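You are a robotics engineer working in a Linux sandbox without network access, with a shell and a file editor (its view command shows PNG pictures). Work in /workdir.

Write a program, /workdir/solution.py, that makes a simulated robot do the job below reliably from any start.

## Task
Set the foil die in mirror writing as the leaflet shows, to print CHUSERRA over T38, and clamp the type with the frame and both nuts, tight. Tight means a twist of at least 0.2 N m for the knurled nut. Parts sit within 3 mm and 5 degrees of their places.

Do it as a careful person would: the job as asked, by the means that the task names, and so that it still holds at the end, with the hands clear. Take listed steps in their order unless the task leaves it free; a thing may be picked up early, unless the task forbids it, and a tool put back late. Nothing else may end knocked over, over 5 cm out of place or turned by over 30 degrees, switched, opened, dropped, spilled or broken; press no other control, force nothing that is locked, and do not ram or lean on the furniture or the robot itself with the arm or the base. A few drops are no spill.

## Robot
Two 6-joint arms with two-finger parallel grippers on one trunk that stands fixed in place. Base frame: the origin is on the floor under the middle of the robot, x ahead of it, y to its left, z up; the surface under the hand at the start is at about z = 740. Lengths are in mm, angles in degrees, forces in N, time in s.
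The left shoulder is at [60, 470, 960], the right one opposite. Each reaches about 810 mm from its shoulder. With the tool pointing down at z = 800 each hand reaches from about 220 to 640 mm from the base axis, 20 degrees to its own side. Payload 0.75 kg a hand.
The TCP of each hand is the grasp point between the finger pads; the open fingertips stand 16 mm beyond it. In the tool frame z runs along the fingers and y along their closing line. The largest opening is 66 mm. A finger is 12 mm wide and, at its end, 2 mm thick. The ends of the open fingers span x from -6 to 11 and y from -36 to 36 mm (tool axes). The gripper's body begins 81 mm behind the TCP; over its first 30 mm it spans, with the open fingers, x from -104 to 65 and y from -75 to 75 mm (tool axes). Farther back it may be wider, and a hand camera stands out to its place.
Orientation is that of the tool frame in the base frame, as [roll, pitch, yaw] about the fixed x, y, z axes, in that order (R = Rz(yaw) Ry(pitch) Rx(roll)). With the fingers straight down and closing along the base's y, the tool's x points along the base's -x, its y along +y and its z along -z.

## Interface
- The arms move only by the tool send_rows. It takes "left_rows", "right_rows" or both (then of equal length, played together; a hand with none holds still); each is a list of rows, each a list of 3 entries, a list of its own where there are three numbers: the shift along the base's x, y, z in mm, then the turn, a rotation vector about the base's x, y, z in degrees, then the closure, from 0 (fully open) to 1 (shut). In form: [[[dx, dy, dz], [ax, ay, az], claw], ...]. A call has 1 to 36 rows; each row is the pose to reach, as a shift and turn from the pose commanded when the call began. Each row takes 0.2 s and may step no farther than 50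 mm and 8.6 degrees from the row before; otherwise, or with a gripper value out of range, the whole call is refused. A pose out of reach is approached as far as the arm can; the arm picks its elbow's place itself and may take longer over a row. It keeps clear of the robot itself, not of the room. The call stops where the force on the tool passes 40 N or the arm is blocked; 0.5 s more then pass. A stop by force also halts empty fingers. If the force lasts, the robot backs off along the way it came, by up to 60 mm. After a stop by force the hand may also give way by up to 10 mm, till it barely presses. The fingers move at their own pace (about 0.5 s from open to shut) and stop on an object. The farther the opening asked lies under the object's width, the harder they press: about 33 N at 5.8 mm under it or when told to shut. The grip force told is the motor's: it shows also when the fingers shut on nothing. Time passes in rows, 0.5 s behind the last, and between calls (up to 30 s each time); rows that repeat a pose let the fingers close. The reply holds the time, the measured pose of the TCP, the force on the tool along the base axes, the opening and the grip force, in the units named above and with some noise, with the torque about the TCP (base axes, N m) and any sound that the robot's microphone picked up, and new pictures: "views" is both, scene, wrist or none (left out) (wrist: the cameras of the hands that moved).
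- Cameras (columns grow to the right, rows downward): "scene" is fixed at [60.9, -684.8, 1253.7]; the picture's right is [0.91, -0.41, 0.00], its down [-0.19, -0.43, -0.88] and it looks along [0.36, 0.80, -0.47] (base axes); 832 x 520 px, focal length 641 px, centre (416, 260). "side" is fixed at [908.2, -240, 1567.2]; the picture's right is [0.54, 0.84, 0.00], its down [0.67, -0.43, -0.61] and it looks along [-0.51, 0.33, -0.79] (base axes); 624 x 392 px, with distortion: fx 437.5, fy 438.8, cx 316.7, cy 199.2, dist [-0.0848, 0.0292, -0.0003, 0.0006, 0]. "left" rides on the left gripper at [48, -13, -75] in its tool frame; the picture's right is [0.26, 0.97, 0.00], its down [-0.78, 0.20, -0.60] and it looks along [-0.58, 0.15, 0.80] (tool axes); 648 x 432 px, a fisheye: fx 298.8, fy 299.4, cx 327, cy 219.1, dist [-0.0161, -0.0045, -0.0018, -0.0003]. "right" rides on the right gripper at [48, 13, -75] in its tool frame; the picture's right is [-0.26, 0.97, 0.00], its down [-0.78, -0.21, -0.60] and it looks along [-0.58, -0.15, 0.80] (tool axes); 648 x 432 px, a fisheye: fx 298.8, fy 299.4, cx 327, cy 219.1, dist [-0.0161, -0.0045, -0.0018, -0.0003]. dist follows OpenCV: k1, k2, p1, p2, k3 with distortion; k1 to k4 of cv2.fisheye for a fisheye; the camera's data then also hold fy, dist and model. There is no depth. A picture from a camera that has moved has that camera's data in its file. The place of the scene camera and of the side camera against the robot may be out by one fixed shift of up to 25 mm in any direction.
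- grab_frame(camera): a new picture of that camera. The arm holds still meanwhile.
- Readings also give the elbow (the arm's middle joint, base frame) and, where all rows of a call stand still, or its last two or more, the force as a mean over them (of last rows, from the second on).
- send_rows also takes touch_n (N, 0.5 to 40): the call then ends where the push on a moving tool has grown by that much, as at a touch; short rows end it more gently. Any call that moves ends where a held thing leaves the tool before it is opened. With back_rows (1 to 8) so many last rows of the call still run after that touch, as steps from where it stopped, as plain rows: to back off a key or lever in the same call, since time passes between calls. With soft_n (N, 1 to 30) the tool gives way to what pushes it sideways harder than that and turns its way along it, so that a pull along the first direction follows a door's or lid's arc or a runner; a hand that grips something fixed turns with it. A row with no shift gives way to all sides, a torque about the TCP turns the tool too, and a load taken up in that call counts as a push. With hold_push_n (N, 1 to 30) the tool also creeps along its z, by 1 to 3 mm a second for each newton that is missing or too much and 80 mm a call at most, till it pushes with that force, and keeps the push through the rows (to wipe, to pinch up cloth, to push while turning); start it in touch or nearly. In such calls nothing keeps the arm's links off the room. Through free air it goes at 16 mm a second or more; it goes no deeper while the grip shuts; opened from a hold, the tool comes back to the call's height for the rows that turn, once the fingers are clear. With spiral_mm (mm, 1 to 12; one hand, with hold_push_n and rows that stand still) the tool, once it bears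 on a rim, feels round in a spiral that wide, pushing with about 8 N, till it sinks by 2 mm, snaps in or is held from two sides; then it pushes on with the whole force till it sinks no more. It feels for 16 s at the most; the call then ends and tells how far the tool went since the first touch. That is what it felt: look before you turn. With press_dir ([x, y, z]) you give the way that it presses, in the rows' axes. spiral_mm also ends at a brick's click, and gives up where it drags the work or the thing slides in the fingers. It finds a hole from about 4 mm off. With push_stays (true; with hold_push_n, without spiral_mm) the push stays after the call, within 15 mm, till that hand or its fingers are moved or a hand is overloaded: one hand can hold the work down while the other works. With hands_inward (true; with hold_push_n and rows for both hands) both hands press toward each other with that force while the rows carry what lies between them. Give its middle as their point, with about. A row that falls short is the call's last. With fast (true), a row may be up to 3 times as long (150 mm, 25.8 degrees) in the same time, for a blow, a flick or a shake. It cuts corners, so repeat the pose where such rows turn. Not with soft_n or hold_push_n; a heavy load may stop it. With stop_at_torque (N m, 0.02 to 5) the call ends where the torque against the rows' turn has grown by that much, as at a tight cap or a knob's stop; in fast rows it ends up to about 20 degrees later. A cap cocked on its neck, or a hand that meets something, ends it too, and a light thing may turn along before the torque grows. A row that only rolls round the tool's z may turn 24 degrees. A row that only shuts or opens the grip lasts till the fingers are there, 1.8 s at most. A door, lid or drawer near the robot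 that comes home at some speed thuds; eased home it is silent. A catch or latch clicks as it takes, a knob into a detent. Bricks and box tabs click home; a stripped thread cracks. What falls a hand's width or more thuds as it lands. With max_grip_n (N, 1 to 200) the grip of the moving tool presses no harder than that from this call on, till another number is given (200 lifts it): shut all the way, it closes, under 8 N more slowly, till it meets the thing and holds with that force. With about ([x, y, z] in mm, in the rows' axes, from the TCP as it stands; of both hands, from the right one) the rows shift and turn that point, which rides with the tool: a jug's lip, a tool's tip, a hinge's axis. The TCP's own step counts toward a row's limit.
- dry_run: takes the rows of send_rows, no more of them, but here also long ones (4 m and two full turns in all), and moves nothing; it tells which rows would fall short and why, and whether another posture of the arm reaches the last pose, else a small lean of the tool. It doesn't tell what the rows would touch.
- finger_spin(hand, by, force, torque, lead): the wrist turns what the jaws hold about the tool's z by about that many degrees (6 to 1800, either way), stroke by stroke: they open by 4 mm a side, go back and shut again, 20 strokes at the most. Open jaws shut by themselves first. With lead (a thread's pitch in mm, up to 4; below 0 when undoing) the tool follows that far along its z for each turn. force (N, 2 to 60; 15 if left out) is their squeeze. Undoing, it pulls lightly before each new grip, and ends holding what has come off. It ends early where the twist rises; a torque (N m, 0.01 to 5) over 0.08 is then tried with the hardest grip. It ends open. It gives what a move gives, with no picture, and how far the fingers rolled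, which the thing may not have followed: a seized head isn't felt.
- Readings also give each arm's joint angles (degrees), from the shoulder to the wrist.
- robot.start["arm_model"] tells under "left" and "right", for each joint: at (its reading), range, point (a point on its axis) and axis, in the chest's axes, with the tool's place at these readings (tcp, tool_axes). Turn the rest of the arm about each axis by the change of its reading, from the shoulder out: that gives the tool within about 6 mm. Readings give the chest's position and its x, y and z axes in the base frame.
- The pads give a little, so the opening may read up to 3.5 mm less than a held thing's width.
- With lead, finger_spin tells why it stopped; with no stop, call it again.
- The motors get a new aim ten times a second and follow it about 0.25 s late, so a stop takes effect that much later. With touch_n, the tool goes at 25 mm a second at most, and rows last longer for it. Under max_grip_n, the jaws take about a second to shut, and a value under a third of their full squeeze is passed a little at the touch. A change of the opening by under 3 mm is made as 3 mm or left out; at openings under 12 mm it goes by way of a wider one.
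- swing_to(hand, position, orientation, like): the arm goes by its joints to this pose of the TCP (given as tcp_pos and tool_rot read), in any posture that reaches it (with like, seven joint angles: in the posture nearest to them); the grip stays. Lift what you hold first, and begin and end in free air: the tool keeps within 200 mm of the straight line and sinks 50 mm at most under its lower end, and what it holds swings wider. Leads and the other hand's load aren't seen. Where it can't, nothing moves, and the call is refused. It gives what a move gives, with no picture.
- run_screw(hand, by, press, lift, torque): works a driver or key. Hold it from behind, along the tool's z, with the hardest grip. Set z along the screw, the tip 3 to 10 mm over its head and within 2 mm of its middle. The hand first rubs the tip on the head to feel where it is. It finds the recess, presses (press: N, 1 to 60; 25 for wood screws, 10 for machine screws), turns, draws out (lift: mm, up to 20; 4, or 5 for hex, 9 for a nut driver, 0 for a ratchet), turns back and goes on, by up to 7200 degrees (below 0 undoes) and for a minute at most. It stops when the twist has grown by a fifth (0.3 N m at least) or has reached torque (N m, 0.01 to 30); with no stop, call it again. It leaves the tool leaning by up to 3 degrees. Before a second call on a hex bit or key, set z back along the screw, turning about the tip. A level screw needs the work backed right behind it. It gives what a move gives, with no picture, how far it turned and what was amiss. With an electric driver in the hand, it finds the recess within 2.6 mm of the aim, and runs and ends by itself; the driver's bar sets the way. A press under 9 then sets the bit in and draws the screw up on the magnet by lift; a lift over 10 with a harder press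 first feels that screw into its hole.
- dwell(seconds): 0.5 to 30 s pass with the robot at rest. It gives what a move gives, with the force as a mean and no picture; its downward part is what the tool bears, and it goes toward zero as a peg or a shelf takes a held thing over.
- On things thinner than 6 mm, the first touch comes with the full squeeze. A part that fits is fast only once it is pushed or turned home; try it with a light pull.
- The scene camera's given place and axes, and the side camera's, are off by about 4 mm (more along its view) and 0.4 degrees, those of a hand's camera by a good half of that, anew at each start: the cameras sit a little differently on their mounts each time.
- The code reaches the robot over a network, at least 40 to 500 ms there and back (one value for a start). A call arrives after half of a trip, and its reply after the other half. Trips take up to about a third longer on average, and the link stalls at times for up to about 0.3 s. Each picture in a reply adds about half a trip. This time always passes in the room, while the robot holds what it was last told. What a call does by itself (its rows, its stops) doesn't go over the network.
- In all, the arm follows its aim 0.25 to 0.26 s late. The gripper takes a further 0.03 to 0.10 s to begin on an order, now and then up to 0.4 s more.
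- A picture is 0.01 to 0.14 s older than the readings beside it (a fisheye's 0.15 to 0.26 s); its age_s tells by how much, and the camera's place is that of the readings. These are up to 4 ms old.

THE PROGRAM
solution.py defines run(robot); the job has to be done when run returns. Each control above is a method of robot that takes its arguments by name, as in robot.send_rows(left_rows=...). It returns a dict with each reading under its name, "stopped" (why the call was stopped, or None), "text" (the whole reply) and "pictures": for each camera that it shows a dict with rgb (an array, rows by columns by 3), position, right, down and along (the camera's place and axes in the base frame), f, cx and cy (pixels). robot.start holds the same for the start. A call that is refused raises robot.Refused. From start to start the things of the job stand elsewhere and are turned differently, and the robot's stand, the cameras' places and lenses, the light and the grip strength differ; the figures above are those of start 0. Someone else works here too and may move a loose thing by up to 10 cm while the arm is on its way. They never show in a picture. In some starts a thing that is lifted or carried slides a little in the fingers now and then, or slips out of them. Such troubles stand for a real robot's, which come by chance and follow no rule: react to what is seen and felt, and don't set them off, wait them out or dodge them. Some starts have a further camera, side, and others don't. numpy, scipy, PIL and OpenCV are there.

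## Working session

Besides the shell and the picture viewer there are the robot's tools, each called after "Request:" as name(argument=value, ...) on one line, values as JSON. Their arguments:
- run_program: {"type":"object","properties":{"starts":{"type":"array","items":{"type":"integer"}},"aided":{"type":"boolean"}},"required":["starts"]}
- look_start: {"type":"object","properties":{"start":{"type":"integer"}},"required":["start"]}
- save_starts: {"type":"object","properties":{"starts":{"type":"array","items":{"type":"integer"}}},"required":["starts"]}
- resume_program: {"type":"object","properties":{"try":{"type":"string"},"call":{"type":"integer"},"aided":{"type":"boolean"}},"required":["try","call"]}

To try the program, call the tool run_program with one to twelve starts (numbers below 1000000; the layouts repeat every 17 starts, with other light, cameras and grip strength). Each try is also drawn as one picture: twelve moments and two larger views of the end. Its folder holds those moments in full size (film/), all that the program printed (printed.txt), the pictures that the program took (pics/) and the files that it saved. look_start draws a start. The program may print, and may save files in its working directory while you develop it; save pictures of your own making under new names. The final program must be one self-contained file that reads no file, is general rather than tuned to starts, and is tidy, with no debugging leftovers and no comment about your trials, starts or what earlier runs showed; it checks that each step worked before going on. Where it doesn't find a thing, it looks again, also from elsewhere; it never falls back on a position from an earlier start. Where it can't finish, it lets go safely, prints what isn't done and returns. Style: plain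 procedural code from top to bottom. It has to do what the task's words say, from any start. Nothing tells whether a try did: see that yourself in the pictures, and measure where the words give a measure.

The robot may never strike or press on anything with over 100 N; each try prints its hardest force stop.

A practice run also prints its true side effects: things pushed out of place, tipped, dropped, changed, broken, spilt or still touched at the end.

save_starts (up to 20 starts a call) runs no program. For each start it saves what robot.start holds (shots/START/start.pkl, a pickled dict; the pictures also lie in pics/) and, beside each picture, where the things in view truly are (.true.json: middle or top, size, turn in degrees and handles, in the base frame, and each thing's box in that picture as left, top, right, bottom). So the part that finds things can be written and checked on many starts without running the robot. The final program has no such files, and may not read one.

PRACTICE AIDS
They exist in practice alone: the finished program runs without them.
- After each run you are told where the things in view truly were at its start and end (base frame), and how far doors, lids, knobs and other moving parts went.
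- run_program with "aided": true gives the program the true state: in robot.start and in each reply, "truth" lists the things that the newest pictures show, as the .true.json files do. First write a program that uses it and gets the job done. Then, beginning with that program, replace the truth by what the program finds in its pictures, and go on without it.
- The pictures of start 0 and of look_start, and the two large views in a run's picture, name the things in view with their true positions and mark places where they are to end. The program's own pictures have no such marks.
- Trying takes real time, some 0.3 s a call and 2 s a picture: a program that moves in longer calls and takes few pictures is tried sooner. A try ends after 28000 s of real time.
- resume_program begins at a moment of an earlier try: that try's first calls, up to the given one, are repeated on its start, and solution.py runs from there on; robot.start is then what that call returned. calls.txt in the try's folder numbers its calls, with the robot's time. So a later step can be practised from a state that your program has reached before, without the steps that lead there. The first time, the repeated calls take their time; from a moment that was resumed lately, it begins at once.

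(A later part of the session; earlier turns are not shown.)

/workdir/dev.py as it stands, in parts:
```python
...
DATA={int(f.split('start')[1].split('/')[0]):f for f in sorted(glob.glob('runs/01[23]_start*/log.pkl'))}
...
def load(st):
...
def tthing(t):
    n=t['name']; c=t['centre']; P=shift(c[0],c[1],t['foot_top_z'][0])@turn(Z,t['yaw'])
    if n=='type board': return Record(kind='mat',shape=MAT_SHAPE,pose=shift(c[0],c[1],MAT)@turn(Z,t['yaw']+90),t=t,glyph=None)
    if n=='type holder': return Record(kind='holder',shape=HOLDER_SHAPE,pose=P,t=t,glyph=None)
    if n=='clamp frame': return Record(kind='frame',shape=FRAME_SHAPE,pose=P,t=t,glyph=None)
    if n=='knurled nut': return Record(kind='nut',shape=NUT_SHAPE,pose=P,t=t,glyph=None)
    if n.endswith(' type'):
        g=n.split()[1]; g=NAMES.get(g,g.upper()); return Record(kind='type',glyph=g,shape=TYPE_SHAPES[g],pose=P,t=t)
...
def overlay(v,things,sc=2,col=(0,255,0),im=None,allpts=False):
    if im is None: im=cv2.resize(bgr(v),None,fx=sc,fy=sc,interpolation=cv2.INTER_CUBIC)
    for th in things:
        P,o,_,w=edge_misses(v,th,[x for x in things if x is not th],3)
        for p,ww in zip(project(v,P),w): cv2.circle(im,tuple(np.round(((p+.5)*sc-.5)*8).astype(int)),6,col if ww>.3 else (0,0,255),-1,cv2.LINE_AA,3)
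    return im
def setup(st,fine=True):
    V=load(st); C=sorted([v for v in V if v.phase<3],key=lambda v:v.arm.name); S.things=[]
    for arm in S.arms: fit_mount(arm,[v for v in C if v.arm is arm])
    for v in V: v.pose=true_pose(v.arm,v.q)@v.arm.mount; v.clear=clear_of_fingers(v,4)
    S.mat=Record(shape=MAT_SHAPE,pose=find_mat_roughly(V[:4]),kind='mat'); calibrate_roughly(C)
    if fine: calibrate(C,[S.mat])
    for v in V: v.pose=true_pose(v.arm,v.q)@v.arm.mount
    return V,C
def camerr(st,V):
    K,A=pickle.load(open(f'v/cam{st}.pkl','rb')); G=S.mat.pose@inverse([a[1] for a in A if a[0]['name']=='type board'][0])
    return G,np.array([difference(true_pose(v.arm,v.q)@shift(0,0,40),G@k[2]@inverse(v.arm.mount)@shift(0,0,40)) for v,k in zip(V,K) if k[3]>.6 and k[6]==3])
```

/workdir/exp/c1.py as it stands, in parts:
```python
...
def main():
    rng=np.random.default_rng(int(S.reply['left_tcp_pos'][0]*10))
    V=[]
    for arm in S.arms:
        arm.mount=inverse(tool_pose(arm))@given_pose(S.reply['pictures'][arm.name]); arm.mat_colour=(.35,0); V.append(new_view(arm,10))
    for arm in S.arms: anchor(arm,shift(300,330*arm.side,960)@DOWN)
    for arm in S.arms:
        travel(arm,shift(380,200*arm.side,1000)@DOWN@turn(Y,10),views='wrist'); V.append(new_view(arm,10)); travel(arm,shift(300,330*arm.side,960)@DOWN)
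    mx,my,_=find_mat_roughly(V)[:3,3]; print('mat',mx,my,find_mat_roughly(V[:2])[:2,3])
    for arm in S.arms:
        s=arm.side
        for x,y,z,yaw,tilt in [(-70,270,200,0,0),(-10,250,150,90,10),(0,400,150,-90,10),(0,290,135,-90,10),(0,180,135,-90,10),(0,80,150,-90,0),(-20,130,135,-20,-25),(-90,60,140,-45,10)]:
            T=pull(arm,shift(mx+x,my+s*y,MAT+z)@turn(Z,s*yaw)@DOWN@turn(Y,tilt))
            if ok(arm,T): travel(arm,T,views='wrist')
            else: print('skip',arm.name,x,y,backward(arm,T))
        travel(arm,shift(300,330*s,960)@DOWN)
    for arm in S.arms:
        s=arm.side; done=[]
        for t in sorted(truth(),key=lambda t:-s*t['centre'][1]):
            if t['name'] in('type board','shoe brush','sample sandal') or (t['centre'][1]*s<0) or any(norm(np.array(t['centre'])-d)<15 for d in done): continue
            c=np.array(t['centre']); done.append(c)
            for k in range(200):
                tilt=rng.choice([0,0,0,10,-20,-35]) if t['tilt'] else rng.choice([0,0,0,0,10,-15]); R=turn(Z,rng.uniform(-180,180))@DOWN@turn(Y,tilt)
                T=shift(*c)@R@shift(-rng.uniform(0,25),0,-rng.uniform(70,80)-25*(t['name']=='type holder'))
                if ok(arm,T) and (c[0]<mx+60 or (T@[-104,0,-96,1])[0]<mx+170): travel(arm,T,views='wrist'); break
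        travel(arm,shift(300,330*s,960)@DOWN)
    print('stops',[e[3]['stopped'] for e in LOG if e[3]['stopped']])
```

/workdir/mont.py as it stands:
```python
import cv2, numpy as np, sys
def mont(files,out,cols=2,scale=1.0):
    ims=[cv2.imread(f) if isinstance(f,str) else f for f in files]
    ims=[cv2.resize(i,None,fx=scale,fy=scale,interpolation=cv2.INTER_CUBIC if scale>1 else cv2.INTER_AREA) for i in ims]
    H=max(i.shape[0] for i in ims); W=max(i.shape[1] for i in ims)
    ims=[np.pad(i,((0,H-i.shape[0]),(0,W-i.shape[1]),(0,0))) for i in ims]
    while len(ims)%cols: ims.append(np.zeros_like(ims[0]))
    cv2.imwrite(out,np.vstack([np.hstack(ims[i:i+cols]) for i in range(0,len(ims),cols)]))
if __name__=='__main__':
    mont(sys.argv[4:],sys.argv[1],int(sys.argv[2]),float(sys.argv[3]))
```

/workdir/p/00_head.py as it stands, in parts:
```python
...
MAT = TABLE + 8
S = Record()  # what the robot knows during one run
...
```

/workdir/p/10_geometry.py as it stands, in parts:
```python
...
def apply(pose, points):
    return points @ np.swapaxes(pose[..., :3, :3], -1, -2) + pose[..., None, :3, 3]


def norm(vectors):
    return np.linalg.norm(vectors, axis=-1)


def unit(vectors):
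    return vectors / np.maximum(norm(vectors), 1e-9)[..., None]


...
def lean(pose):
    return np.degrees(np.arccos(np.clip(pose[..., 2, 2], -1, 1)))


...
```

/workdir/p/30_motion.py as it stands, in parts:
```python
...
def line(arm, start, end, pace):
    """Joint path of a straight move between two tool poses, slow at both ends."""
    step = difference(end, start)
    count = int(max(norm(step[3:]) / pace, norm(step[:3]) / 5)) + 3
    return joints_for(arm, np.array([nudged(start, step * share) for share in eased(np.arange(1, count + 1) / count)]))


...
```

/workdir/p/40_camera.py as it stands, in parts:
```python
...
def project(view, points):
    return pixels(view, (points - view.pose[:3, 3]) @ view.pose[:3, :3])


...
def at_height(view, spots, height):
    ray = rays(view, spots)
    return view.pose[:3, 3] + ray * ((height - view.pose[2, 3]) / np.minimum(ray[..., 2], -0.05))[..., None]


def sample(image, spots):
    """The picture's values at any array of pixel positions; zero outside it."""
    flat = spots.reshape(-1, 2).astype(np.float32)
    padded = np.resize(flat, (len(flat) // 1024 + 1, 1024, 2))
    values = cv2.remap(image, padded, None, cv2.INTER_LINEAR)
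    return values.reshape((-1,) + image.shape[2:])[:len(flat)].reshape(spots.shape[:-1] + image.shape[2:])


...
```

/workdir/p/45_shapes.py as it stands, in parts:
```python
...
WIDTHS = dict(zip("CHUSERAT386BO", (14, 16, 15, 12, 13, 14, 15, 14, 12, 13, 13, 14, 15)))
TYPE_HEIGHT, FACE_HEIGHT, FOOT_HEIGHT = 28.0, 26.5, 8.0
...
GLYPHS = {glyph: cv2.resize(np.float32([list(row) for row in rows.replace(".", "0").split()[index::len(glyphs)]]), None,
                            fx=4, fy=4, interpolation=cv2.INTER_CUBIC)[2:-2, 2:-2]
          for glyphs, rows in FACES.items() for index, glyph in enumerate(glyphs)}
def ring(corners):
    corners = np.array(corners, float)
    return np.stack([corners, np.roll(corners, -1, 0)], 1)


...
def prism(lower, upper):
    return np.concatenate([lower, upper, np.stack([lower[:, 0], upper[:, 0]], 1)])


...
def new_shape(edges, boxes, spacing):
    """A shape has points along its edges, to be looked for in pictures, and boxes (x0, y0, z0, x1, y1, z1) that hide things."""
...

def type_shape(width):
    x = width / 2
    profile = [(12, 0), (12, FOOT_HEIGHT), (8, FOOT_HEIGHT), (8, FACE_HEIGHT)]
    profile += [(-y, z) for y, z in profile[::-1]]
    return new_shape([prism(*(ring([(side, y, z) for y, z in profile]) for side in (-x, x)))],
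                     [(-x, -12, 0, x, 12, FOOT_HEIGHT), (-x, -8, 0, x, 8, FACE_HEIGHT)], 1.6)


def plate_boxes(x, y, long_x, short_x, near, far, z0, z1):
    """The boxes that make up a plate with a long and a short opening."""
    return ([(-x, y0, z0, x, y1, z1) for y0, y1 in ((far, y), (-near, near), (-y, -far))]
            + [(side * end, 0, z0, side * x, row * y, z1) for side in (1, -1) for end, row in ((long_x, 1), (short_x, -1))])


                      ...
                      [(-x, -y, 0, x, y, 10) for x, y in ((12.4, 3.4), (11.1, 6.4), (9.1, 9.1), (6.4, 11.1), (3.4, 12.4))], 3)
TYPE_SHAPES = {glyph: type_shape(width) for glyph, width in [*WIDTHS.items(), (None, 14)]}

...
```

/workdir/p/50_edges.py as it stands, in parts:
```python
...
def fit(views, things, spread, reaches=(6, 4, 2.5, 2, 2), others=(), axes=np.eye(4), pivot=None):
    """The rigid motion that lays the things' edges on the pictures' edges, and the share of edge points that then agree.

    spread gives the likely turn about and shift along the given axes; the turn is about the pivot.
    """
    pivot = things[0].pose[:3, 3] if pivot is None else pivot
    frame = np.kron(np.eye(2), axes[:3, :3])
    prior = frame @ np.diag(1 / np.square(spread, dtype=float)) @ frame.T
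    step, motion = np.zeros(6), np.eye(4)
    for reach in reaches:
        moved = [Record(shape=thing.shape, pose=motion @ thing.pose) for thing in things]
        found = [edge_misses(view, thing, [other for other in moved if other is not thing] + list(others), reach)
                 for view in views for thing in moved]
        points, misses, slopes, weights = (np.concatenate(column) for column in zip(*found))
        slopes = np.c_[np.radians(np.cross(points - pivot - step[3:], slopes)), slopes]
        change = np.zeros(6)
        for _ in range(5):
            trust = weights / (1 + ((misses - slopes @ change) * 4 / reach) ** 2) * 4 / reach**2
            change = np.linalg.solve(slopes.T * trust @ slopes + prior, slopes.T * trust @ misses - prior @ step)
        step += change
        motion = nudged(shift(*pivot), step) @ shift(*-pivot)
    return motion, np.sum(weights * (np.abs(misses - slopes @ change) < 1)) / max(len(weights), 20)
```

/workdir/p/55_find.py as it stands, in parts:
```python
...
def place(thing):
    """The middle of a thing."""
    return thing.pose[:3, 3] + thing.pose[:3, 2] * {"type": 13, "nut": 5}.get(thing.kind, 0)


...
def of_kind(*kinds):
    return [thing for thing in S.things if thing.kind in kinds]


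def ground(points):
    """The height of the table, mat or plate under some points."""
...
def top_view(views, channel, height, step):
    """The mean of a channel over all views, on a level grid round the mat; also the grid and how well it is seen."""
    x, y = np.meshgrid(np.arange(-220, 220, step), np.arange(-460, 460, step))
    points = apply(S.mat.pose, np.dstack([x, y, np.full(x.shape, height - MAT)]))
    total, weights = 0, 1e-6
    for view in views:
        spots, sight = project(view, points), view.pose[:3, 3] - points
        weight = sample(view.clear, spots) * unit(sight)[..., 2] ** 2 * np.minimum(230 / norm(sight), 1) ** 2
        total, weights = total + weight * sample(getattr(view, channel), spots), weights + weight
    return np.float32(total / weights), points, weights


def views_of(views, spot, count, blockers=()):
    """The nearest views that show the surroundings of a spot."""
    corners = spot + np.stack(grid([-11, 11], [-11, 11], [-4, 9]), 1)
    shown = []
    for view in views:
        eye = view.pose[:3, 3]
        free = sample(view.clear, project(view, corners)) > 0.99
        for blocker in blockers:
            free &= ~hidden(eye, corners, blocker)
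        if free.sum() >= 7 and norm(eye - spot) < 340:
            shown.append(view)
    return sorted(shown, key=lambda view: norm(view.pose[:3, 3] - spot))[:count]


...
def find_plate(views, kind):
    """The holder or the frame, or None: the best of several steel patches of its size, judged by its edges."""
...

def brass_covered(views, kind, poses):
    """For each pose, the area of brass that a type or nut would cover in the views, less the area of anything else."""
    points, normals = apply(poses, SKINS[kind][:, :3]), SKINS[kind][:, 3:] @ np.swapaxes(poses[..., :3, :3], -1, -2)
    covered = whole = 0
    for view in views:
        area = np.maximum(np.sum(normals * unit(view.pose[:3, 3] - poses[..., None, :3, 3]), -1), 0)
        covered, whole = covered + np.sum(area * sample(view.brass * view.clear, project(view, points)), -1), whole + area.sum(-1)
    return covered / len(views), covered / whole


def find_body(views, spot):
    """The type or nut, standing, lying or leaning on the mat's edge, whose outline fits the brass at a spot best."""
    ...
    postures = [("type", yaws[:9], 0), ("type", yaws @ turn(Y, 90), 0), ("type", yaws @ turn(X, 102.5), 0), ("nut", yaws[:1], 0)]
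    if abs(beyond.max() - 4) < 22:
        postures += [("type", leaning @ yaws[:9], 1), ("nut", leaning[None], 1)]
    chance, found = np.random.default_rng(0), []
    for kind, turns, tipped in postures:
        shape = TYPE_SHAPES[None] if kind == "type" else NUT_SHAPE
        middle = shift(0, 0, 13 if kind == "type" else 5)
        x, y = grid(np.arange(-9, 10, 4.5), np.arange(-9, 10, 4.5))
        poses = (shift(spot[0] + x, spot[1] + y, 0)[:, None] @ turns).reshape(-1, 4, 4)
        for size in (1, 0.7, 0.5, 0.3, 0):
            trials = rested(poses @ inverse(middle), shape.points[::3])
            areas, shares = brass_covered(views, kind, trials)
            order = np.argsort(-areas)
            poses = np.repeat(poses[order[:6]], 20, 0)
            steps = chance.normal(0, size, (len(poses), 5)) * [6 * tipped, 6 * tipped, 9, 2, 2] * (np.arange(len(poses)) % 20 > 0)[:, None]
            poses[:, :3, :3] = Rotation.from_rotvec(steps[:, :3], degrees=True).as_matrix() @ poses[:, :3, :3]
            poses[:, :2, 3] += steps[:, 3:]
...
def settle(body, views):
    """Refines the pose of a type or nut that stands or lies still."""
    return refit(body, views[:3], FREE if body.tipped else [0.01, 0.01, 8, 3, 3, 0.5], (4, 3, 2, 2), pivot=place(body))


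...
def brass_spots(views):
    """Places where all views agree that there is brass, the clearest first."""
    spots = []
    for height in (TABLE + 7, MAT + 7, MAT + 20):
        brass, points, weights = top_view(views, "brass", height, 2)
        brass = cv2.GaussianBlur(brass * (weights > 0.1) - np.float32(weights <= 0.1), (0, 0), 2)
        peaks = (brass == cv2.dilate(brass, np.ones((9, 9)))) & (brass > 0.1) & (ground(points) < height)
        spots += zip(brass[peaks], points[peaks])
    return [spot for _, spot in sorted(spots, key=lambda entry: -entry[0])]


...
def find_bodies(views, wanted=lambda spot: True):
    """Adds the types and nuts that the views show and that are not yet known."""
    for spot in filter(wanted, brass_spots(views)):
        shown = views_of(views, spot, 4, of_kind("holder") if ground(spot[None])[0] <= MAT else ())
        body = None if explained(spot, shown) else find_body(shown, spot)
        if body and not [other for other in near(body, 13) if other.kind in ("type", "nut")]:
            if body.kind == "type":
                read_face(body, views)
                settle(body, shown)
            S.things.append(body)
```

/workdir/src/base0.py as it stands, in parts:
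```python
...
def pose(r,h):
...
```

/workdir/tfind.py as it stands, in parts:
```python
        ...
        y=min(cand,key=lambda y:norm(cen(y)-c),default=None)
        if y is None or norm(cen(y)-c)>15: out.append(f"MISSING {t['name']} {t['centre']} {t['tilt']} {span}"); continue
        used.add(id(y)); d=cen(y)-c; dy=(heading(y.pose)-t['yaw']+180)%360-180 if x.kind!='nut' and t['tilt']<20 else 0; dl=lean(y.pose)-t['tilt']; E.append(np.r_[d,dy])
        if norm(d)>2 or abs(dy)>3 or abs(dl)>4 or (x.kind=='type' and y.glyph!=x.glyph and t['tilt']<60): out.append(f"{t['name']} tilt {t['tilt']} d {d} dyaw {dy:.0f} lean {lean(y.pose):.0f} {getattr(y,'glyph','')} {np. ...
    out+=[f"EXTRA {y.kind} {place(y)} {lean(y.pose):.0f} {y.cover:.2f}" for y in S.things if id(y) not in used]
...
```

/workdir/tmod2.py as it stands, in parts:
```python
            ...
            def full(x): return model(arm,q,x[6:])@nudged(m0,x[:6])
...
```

View /workdir/v/a.png

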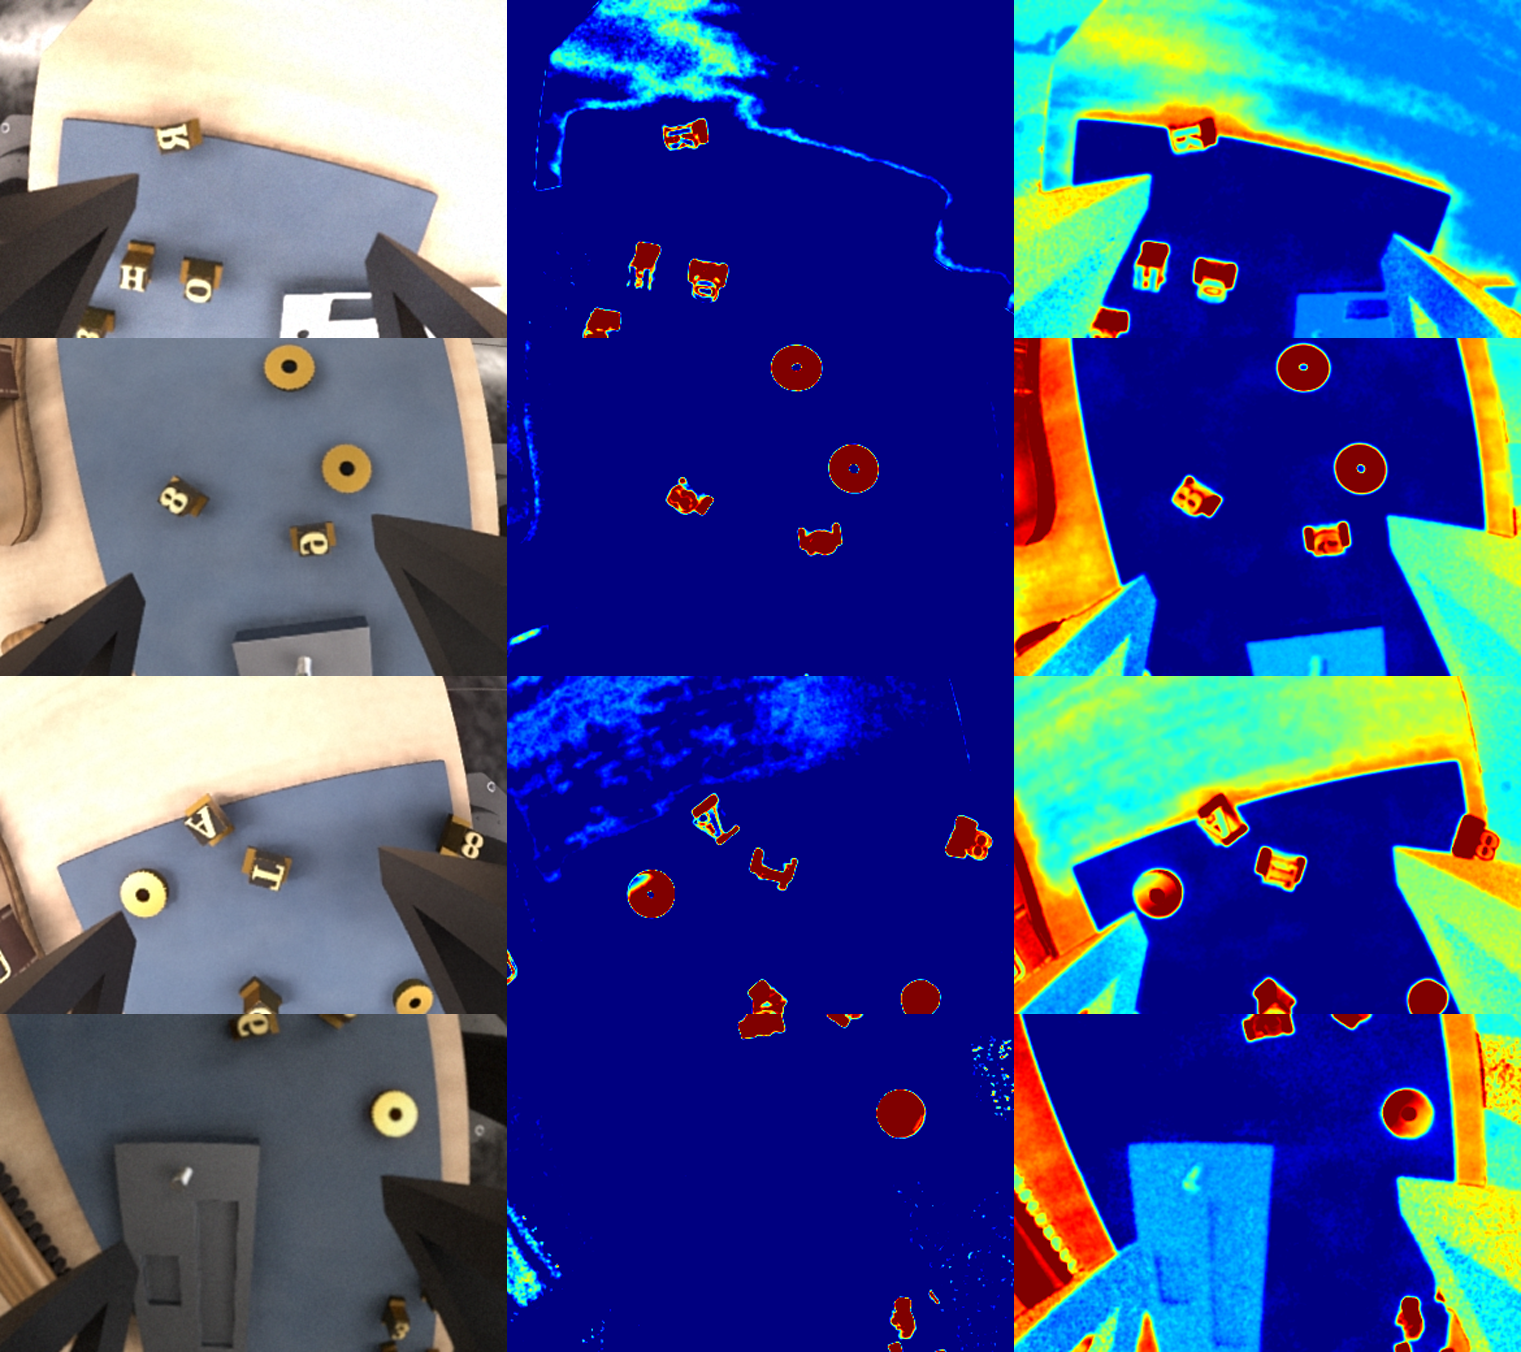

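```bash
cd /workdir; python3 - <<'E'
s=open('p/55_find.py').read()
s=s.replace('''def brass_covered(''','''def mark_solids(view):
    """Rates each pixel from -1 to 1 as part of a type or nut: it is brass, or it hides the mat. Black and white say little."""
    rows, columns = np.indices(view.brass.shape)[:, 1::3, 1::3]
    floor, low, high = (ground(at_height(view, np.dstack([columns, rows]), height)) for height in (MAT, MAT + 10, MAT + HOLDER_TOP))
    mat = cv2.erode(np.uint8((floor == MAT) & (low <= MAT) & (high <= MAT)), np.ones((3, 3)))
    mat = cv2.resize(mat, view.brass.shape[::-1], interpolation=cv2.INTER_NEAREST) > 0
    unsure = np.where(view.bright < 75, 0, np.where(view.bright > 235, -0.4, -1))
    view.solid = np.float32(np.maximum(view.brass, np.where(mat, np.clip((-view.blue - 0.26) / 0.1, -1, 1), unsure)) * view.clear)


def brass_covered(''')
s=s.replace("sample(view.brass * view.clear, project","sample(view.solid, project")
s=s.replace('''brass, points, weights = top_view(views, "brass", height, 2)''','''brass, points, weights = top_view(views, "solid", height, 2)
        brass = np.minimum(brass, top_view(views, "brass", height, 2)[0] + 0.9)''').replace("(brass > 0.1)","(brass > 0.3)")
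s=s.replace('''    for spot in filter(wanted''','''    for view in views:
        mark_solids(view)
    for spot in filter(wanted''')
open('p/55_find.py','w').write(s)
s=open('tfind.py').read()
s=s.replace("abs(dy)>3","(abs(dy)>3 and not(x.glyph in('H','O') and abs(dy)>177))").replace("{t['name']}","{x.glyph or x.kind}")
open('tfind.py','w').write(s)
E
cat > both.sh <<'E'
export OMP_NUM_THREADS=1 OPENBLAS_NUM_THREADS=1; python3 $1 0 1 2 3 4 5 6 > v/o1 2>&1 & python3 $1 7 8 9 11 12 14 15 >v/o2 2>&1; wait; cat v/o1 v/o2 | head -${2:-90}
E
bash both.sh tfind.py
```

```text
0 t 2 10 [0.24 0.23 0.37 0.42] 
    nut tilt 0 d [0.6  1.04 0.91] dyaw 0 lean 6 None 0 cover 0.97
1 t 2 9 [0.5  0.41 0.68 0.86] 
    MISSING C [364.0, 13.0, 754.0] 0 (0, 999)
    O tilt 0 d [-0.66  0.3   8.58] dyaw -179 lean 0 O [0.94 0.25] cover 0.73
2 t 2 10 [0.52 0.5  0.31 0.78] 
    MISSING S [555.0, 366.0, 757.0] 21 (0, 999)
    3 tilt 0 d [ 1.13 -1.53 -3.57] dyaw 9 lean 103 None [0 0] cover 0.60
    frame tilt 10 d [2.04 0.22 0.31] dyaw -0 lean 9  0 cover 0.00
    O tilt 0 d [ 3.69 -1.06  5.36] dyaw 2 lean 0 O [0.98 0.25] cover 0.80
3 t 1 9 [0.62 0.43 0.34 0.99] 
4 t 2 9 [0.39 0.21 0.41 0.59] 
5 t 2 9 [0.13 0.63 0.22 0.36] 
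    C tilt 0 d [-0.53 -1.04  1.8 ] dyaw 0 lean 0 C [0.91 0.2 ] cover 0.87
    MISSING R [301.0, 61.0, 747.0] 90 (0, 999)
    8 tilt 0 d [ 2.27  1.08 -0.89] dyaw 177 lean 8 None [0 0] cover 0.74
6 t 2 9 [0.31 0.16 0.23 0.57] 
    S tilt 0 d [-0.25  0.15 -0.1 ] dyaw 3 lean 7 S [0.96 0.29] cover 0.83
    3 tilt 0 d [-0.91 -0.32 -0.82] dyaw -6 lean 3 3 [0.98 0.22] cover 0.58
    B tilt 0 d [-1.05 -0.14 -0.88] dyaw -3 lean 0 B [0.96 0.09] cover 0.89
7 t 2 9 [0.52 0.36 0.46 0.5 ] 
    H tilt 0 d [-0.57 -1.26  1.66] dyaw -0 lean 0 H [0.95 0.21] cover 0.88
    E tilt 0 d [-0.66 -1.97  0.5 ] dyaw 4 lean 0 E [0.97 0.2 ] cover 0.89
    R tilt 26 d [ 1.17 -2.8  -1.34] dyaw 0 lean 28 None [0 0] cover 0.87
    3 tilt 0 d [ 0.03 -2.54  0.14] dyaw -4 lean 0 3 [0.98 0.2 ] cover 0.68
    frame tilt 0 d [-1.37 -2.36  1.85] dyaw -0 lean 0  0 cover 0.00
    B tilt 0 d [-0.52 -2.42  0.04] dyaw -2 lean 0 B [0.96 0.09] cover 0.88
8 t 2 8 [0.29 0.41 0.36 0.22] 
    H tilt 90 d [ 0.67 -0.46  2.46] dyaw 0 lean 90 None [0 0] cover 0.89
    S tilt 0 d [ 0.88 -2.68  0.89] dyaw 3 lean 16 S [0.98 0.31] cover 0.63
    MISSING nut [539.0, -147.0, 753.0] 0 (0, 999)
9 t 2 9 [0.25 0.36 0.5  0.28] 
    A tilt 0 d [-0.45 -1.29  0.76] dyaw -177 lean 0 None [0.79 0.27] cover 0.70
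    T tilt 0 d [0.49 3.42 0.37] dyaw -2 lean 0 T [0.93 0.24] cover 0.79
    6 tilt 0 d [ 1.03  2.93 -0.59] dyaw 1 lean 0 6 [0.97 0.21] cover 0.73
11 t 2 8 [0.49 0.25 0.34 0.4 ] 
12 t 2 9 [0.38 0.25 0.38 0.99] 
14 t 1 8 [0.57 0.36 0.52 0.15] 
    6 tilt 0 d [-0.55  0.04  1.  ] dyaw -4 lean 0 6 [0.98 0.21] cover 0.76
    O tilt 0 d [-0.08  0.8   6.6 ] dyaw 1 lean 0 O [0.96 0.27] cover 0.81
    B tilt 0 d [-0.59 -0.24 -0.36] dyaw -5 lean 0 B [0.98 0.09] cover 0.86
15 t 2 8 [0.29 0.14 0.46 0.66] 
    S tilt 0 d [-0.14 -0.15  0.74] dyaw -4 lean 0 S [0.99 0.34] cover 0.80
    E tilt 0 d [0.53 0.07 6.48] dyaw 1 lean 0 E [0.96 0.21] cover 0.70
```

```bash
cd /workdir; python3 - <<'E'
s=open('p/45_shapes.py').read()
a=s.index("def type_shape"); b=s.index("def plate_boxes")
s=s[:a]+'''def type_shape(glyph):
    """The edges of a type's body and, where it is known, of its glyph, which outshine those round the face."""
    x = WIDTHS.get(glyph, 14) / 2
    profile = [(12, 0), (12, FOOT_HEIGHT), (8, FOOT_HEIGHT), (8, FACE_HEIGHT)]
    profile += [(-y, z) for y, z in profile[::-1]]
    edges = [prism(*(ring([(side, y, z) for y, z in profile]) for side in (-x, x)))]
    if glyph:
        edges = [edges[0][edges[0][..., 2].min(1) < FACE_HEIGHT]]
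        fine = cv2.resize(GLYPHS[glyph], None, fx=4, fy=4, interpolation=cv2.INTER_CUBIC)
        for contour in cv2.findContours(np.uint8(fine > 4.5), cv2.RETR_LIST, cv2.CHAIN_APPROX_NONE)[0]:
            corners = (contour[::20, 0] - np.array(fine.shape[::-1]) / 2 + 0.5) * [1, -1] / 16
            edges.append(ring(np.c_[corners, np.full(len(corners), TYPE_HEIGHT - 0.3)]))
    return new_shape(edges, [(-x, -12, 0, x, 12, FOOT_HEIGHT), (-x, -8, 0, x, 8, FACE_HEIGHT)], 1.6)


'''+s[b:]
s=s.replace("{glyph: type_shape(width) for glyph, width in [*WIDTHS.items(), (None, 14)]}","{glyph: type_shape(glyph) for glyph in [*WIDTHS, None]}")
open('p/45_shapes.py','w').write(s)
s=open('p/50_edges.py').read()
s=s.replace("** 2) * 4 / reach**2\n","** 2) * 4 / reach**2 * min(60 / (weights.sum() + 1), 1)\n")
open('p/50_edges.py','w').write(s)
s=open('p/55_find.py').read()
s=s.replace("[0.01, 0.01, 8, 3, 3, 0.5]","[0.01, 0.01, 8, 3, 3, 0.2]")
open('p/55_find.py','w').write(s)
E
cat > t.py <<'E'
from dev import *
ims=[]
for st in (1,2,5,8):
    V,C=setup(st)
    for k in('holder','frame'): S.things.append(find_plate(C,k))
    for v in C: mark_solids(v)
    b,P,w=top_view(C,'solid',MAT+7,2); n=sum(sample(v.clear,project(v,P))*(norm(P-v.pose[:3,3])<340) for v in C)
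    def show(a,lo,hi): return cv2.applyColorMap((np.clip((a-lo)/(hi-lo),0,1)*255).astype(np.uint8),cv2.COLORMAP_JET)
    ims+=[show(b,-1,1),show(n,0,8)]
mont.mont(ims,'v/a.png',8,1)
E
python3 t.py; bash both.sh tfind.py
```

```text
0 t 2 9 [0.39 0.17 0.04 0.35] 
    nut tilt 0 d [0.46 1.05 0.8 ] dyaw 0 lean 7 None 0 cover 0.98
1 t 2 9 [0.56 0.46 0.06 0.35] 
    MISSING C [364.0, 13.0, 754.0] 0 (0, 999)
    A tilt 32 d [ 0.15 -3.13 -2.12] dyaw 0 lean 20 A [0.95 0.34] cover 0.64
    B tilt 0 d [-0.58  0.46  0.06] dyaw -3 lean 0 B [0.92 0.07] cover 0.82
    O tilt 0 d [-0.39  0.2   8.52] dyaw 0 lean 0 O [0.94 0.25] cover 0.73
2 t 1 9 [0.72 0.35 0.03 0.69] 
    MISSING S [555.0, 366.0, 757.0] 21 (0, 999)
    3 tilt 0 d [ 1.16 -1.55 -3.48] dyaw 9 lean 103 None [0 0] cover 0.60
    O tilt 0 d [ 3.89 -0.66  5.86] dyaw 1 lean 0 O [0.98 0.25] cover 0.79
3 t 1 9 [0.45 0.38 0.05 0.36] 
4 t 2 8 [0.26 0.18 0.04 0.46] 
5 t 2 9 [0.15 0.28 0.03 0.51] 
    MISSING R [301.0, 61.0, 747.0] 90 (0, 999)
    8 tilt 0 d [ 0.95  0.49 -0.05] dyaw 2 lean 0 None [0.9  0.02] cover 0.85
6 t 2 8 [0.3  0.24 0.04 0.46] 
    S tilt 0 d [-0.52  0.72 -0.04] dyaw 3 lean 0 S [0.97 0.31] cover 0.80
    3 tilt 0 d [-0.69 -0.24 -0.04] dyaw -5 lean 0 3 [0.98 0.22] cover 0.50
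7 t 1 9 [0.53 0.29 0.05 0.56] 
    H tilt 0 d [-0.86 -3.82  0.05] dyaw -3 lean 0 H [0.94 0.23] cover 0.88
    E tilt 0 d [-0.98 -2.31  0.01] dyaw 1 lean 0 E [0.97 0.21] cover 0.89
    R tilt 26 d [ 1.03 -2.84 -1.25] dyaw 0 lean 28 None [0 0] cover 0.87
    3 tilt 0 d [-0.22 -2.52  0.02] dyaw -3 lean 0 3 [0.98 0.2 ] cover 0.68
    frame tilt 0 d [-1.36 -2.4   1.84] dyaw -0 lean 0  0 cover 0.00
    B tilt 0 d [-0.66 -2.94  0.03] dyaw 1 lean 0 B [0.96 0.09] cover 0.88
8 t 2 8 [0.34 0.39 0.04 0.28] 
    S tilt 0 d [ 1.41 -2.52  3.19] dyaw 2 lean 13 S [0.98 0.32] cover 0.63
    MISSING nut [539.0, -147.0, 753.0] 0 (0, 999)
9 t 2 8 [0.22 0.35 0.04 0.11] 
    A tilt 0 d [-0.09 -1.35  0.04] dyaw -178 lean 0 None [0.79 0.27] cover 0.69
    T tilt 0 d [ 0.34  3.63 -0.  ] dyaw -0 lean 0 T [0.93 0.24] cover 0.79
    6 tilt 0 d [ 1.02  2.63 -0.01] dyaw 0 lean 0 6 [0.97 0.21] cover 0.73
11 t 2 9 [0.48 0.27 0.02 0.54] 
12 t 1 9 [0.37 0.23 0.06 0.92] 
14 t 1 8 [0.43 0.59 0.07 0.29] 
    U tilt 0 d [0.12 2.13 0.02] dyaw 4 lean 0 U [0.91 0.18] cover 0.82
    6 tilt 0 d [-0.39  1.99  0.06] dyaw -0 lean 0 6 [0.98 0.22] cover 0.76
    O tilt 0 d [-0.32  0.59  7.09] dyaw 1 lean 0 O [0.96 0.27] cover 0.81
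    B tilt 0 d [-0.61 -0.38  0.01] dyaw -3 lean 0 B [0.98 0.09] cover 0.86
15 t 2 8 [0.34 0.36 0.08 0.32] 
    S tilt 0 d [-0.17 -0.16  0.09] dyaw -4 lean 0 S [0.99 0.34] cover 0.80
    E tilt 0 d [0.59 0.46 7.59] dyaw 1 lean 0 E [0.95 0.2 ] cover 0.69
```

View /workdir/v/a.png

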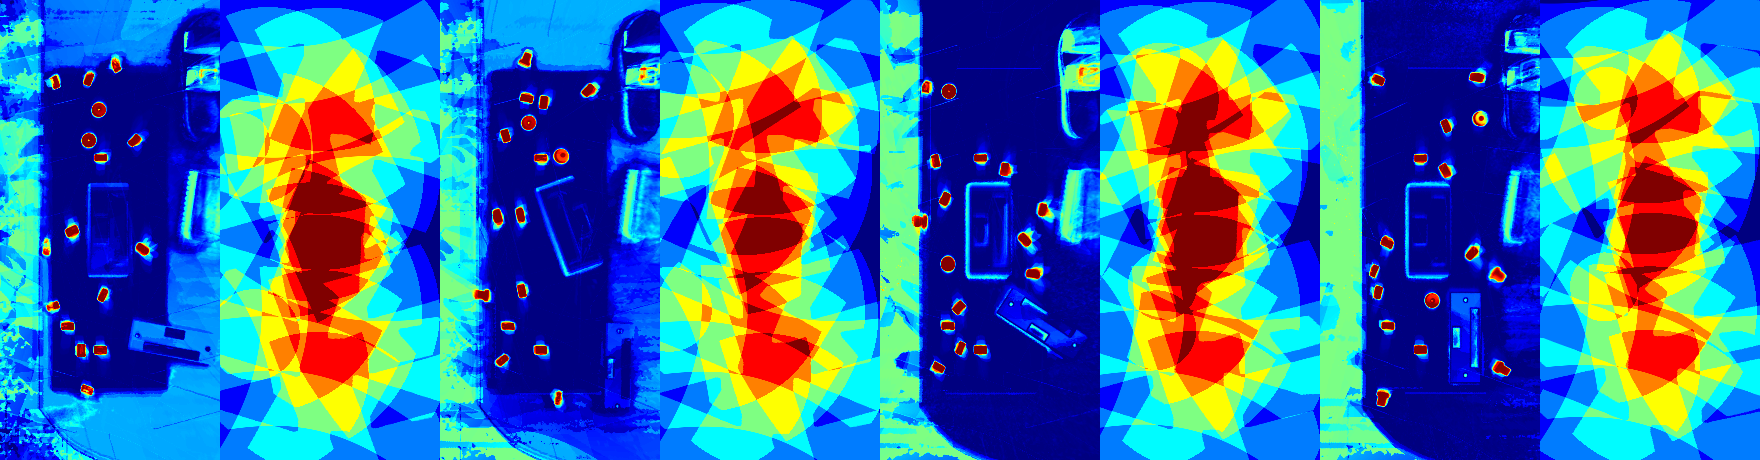

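```bash
cd /workdir; cat > t.py <<'E'
from dev import *
import dev
ims=[]; os_=dev.settle
def st_(b,v):
    p=place(b); r=os_(b,v); print('     ',b.kind,b.tipped,p,'->',place(b),'lean %.0f cover %.2f share %.2f'%(lean(b.pose),b.cover,r)); return r
dev.settle=st_
for st,L in ((1,[(364,13),(472,217)]),(2,[(555,366),(446,290)]),(5,[(301,61)]),(8,[(539,-147)]),(15,[(388,185)])):
    V,C=setup(st); G,_=camerr(st,V)
    for k in('holder','frame'): S.things.append(find_plate(C,k))
    for v in C: mark_solids(v)
    sp=brass_spots(C)
    for c in L:
        c=(G@[*c,748,1])[:2]; ss=[s for s in sp if norm(s[:2]-c)<20]; print(st,c,ss)
        sh=views_of(C,ss[0],4,of_kind('holder')); b=find_body(sh,ss[0]); print('  views',[round(norm(v.pose[:3,3]-ss[0])) for v in sh],b and place(b))
        row=[]
        for v in sh:
            p=project(v,ss[0][None])[0]; im=overlay(v,[b] if b else [],3); row.append(cv2.getRectSubPix(im,(200,200),tuple(p*3)))
        ims+=row+[np.zeros((200,200,3),np.uint8)]*(4-len(row))
mont.mont(ims,'v/a.png',8,1)
E
python3 t.py
```

```text
1 [362.76  10.97] [array([362.14,  16.58, 747.  ]), array([362.16,  18.58, 755.  ])]
      type 0 [359.39  25.48 753.  ] -> [359.84  24.64 753.  ] lean 0 cover 0.12 share 0.41
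  views [233] None
1 [471.74 214.44] [array([471.96, 215.59, 755.  ]), array([469.96, 215.61, 768.  ])]
      type 0 [470.29 214.88 769.55] -> [471.05 215.26 769.56] lean 0 cover 0.73 share 0.46
      nut 0 [471.46 214.76 761.55] -> [471.88 214.27 761.49] lean 0 cover 0.58 share 0.24
      type 0 [472.39 214.67 763.55] -> [472.74 214.47 763.56] lean 90 cover 0.50 share 0.32
      type 0 [469.52 213.57 767.29] -> [469.52 214.03 767.27] lean 103 cover 0.54 share 0.36
  views [211, 211, 229, 237] [471.05 215.26 769.56]
2 [554.14 363.97] [array([557.47, 364.  , 755.  ]), array([557.47, 364.  , 747.  ]), array([555.48, 366.01, 768.  ])]
      type 0 [556.93 361.06 764.57] -> [557.44 360.97 764.57] lean 103 cover 0.20 share 0.24
      type 0 [555.92 362.62 766.84] -> [555.69 362.36 766.86] lean 0 cover 0.20 share 0.23
  views [217, 254, 260, 273] None
2 [445.04 288.11] [array([445.33, 288.21, 755.  ]), array([445.33, 288.21, 768.  ])]
      type 0 [444.42 288.65 761.  ] -> [444.51 287.86 761.02] lean 0 cover 0.75 share 0.30
      type 0 [445.56 288.   758.73] -> [445.45 287.15 758.73] lean 103 cover 0.60 share 0.40
  views [230, 252, 271, 273] [445.45 287.15 758.73]
5 [300.46  60.35] [array([297.43,  59.41, 747.  ]), array([303.43,  63.4 , 755.  ]), array([295.43,  63.41, 768.  ])]Traceback (most recent call last):
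  File "/workdir/t.py", line 14, in <module>
    sh=views_of(C,ss[0],4,of_kind('holder')); b=find_body(sh,ss[0]); print('  views',[round(norm(v.pose[:3,3]-ss[0])) for v in sh],b and place(b))
                                                ~~~~~~~~~^^^^^^^^^^
  File "solution", line 702, in find_body
  File "solution", line 681, in brass_covered
ZeroDivisionError: division by zero
```

View /workdir/v/a.png

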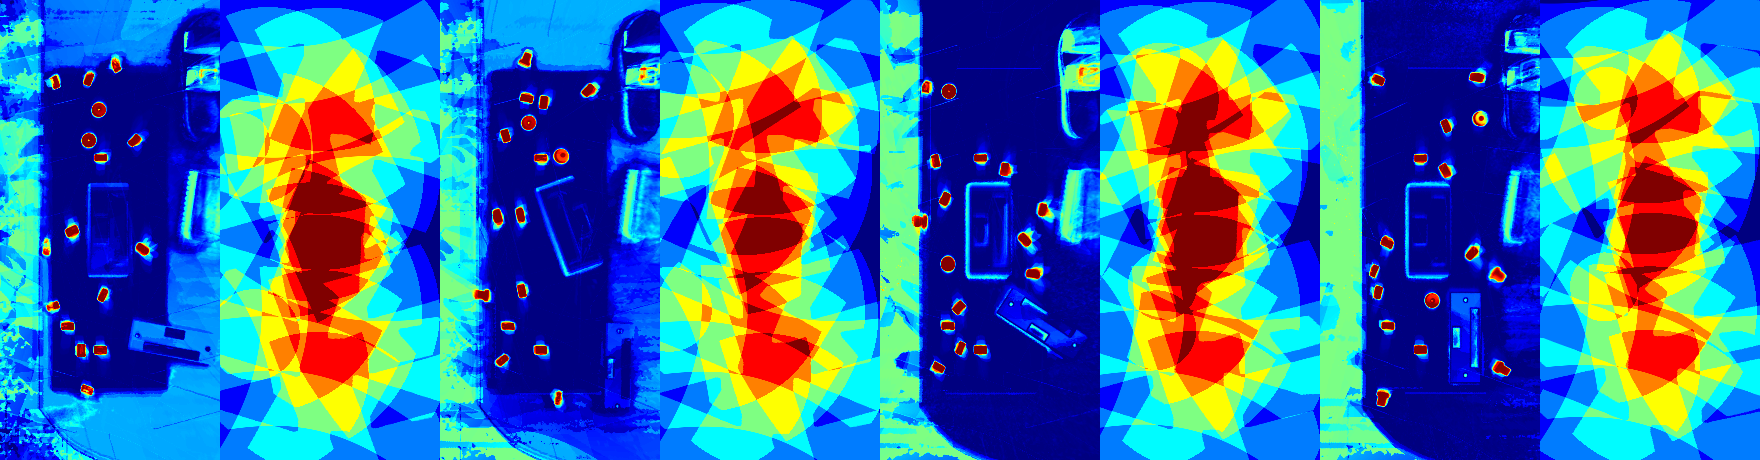

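```bash
cd /workdir; sed -i 's/shift(spot\[0\] + x, spot\[1\] + y, 0)/shift(spot[0] + x, spot[1] + y, spot[2])/; s/free.sum() >= 7/free.sum() >= 6/' p/55_find.py
cat > t.py <<'E'
from dev import *
for st in list(DATA)[:14:2]:
    start,LOG=pickle.load(open(DATA[st],'rb')); T={}
    for r in [start]+[e[3] for e in LOG]:
        for t in r.get('truth',[]): T[t['name'],tuple(t['centre'])]=t
    b=[t for t in T.values() if t['name']=='type board'][0]
    print(st,b['centre'][:2],b['yaw'],[(t['name'][:8],[int(x) for x in np.subtract(t['centre'],b['centre'])[:2]],int(t['yaw'])) for t in T.values() if t['name'] in('shoe brush','sample sandal')])
print({t['name']:(t['size'],t['foot_top_z']) for t in T.values() if t['name'] in('shoe brush','sample sandal')})
ims=[]
for st in (3,2,14):
    V,C=setup(st)
    for h in (740,):
        x,y=np.meshgrid(np.arange(-250,500,1.6),np.arange(-560,560,1.6)); P=apply(S.mat.pose,np.dstack([x,y,x*0+h-MAT])); tot=0; W=1e-9
        for v in V:
            s=project(v,P); d=v.pose[:3,3]-P; w=sample(v.clear,s)*unit(d)[...,2]**30; tot=tot+w[...,None]*sample(v.rgb,s); W=W+w
        im=np.ascontiguousarray((tot/W[...,None]).astype(np.uint8)[...,::-1])
        for g in range(-200,500,100): cv2.line(im,(int((g+250)/1.6),0),(int((g+250)/1.6),999),(0,0,255))
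        for g in range(-500,501,100): cv2.line(im,(0,int((g+560)/1.6)),(999,int((g+560)/1.6)),(0,0,255))
        ims.append(im[::-1])
mont.mont(ims,'v/a.png',3,1)
E
python3 t.py
```

```text
1 [491.0, -22.0] -90.0 [('sample s', [189, -308], -87)]
0 [442.0, 30.0] -90.0 [('sample s', [188, -310], -87)]
12 [492.0, 30.0] -90.0 [('sample s', [188, -310], -87)]
15 [391.0, 27.0] -91.0 [('shoe bru', [179, -47], -82), ('sample s', [189, -307], -87)]
4 [392.0, 30.0] -90.0 [('sample s', [188, -310], -87), ('shoe bru', [178, -50], -82)]
6 [492.0, -20.0] -90.0 [('sample s', [188, -310], -87)]
8 [438.0, 77.0] -90.0 [('shoe bru', [182, -47], -82), ('sample s', [192, -307], -87)]
{'shoe brush': ([150.0, 48.0, 42.0], [740.0, 782.0]), 'sample sandal': ([255.0, 90.0, 78.0], [740.0, 818.0])}
```

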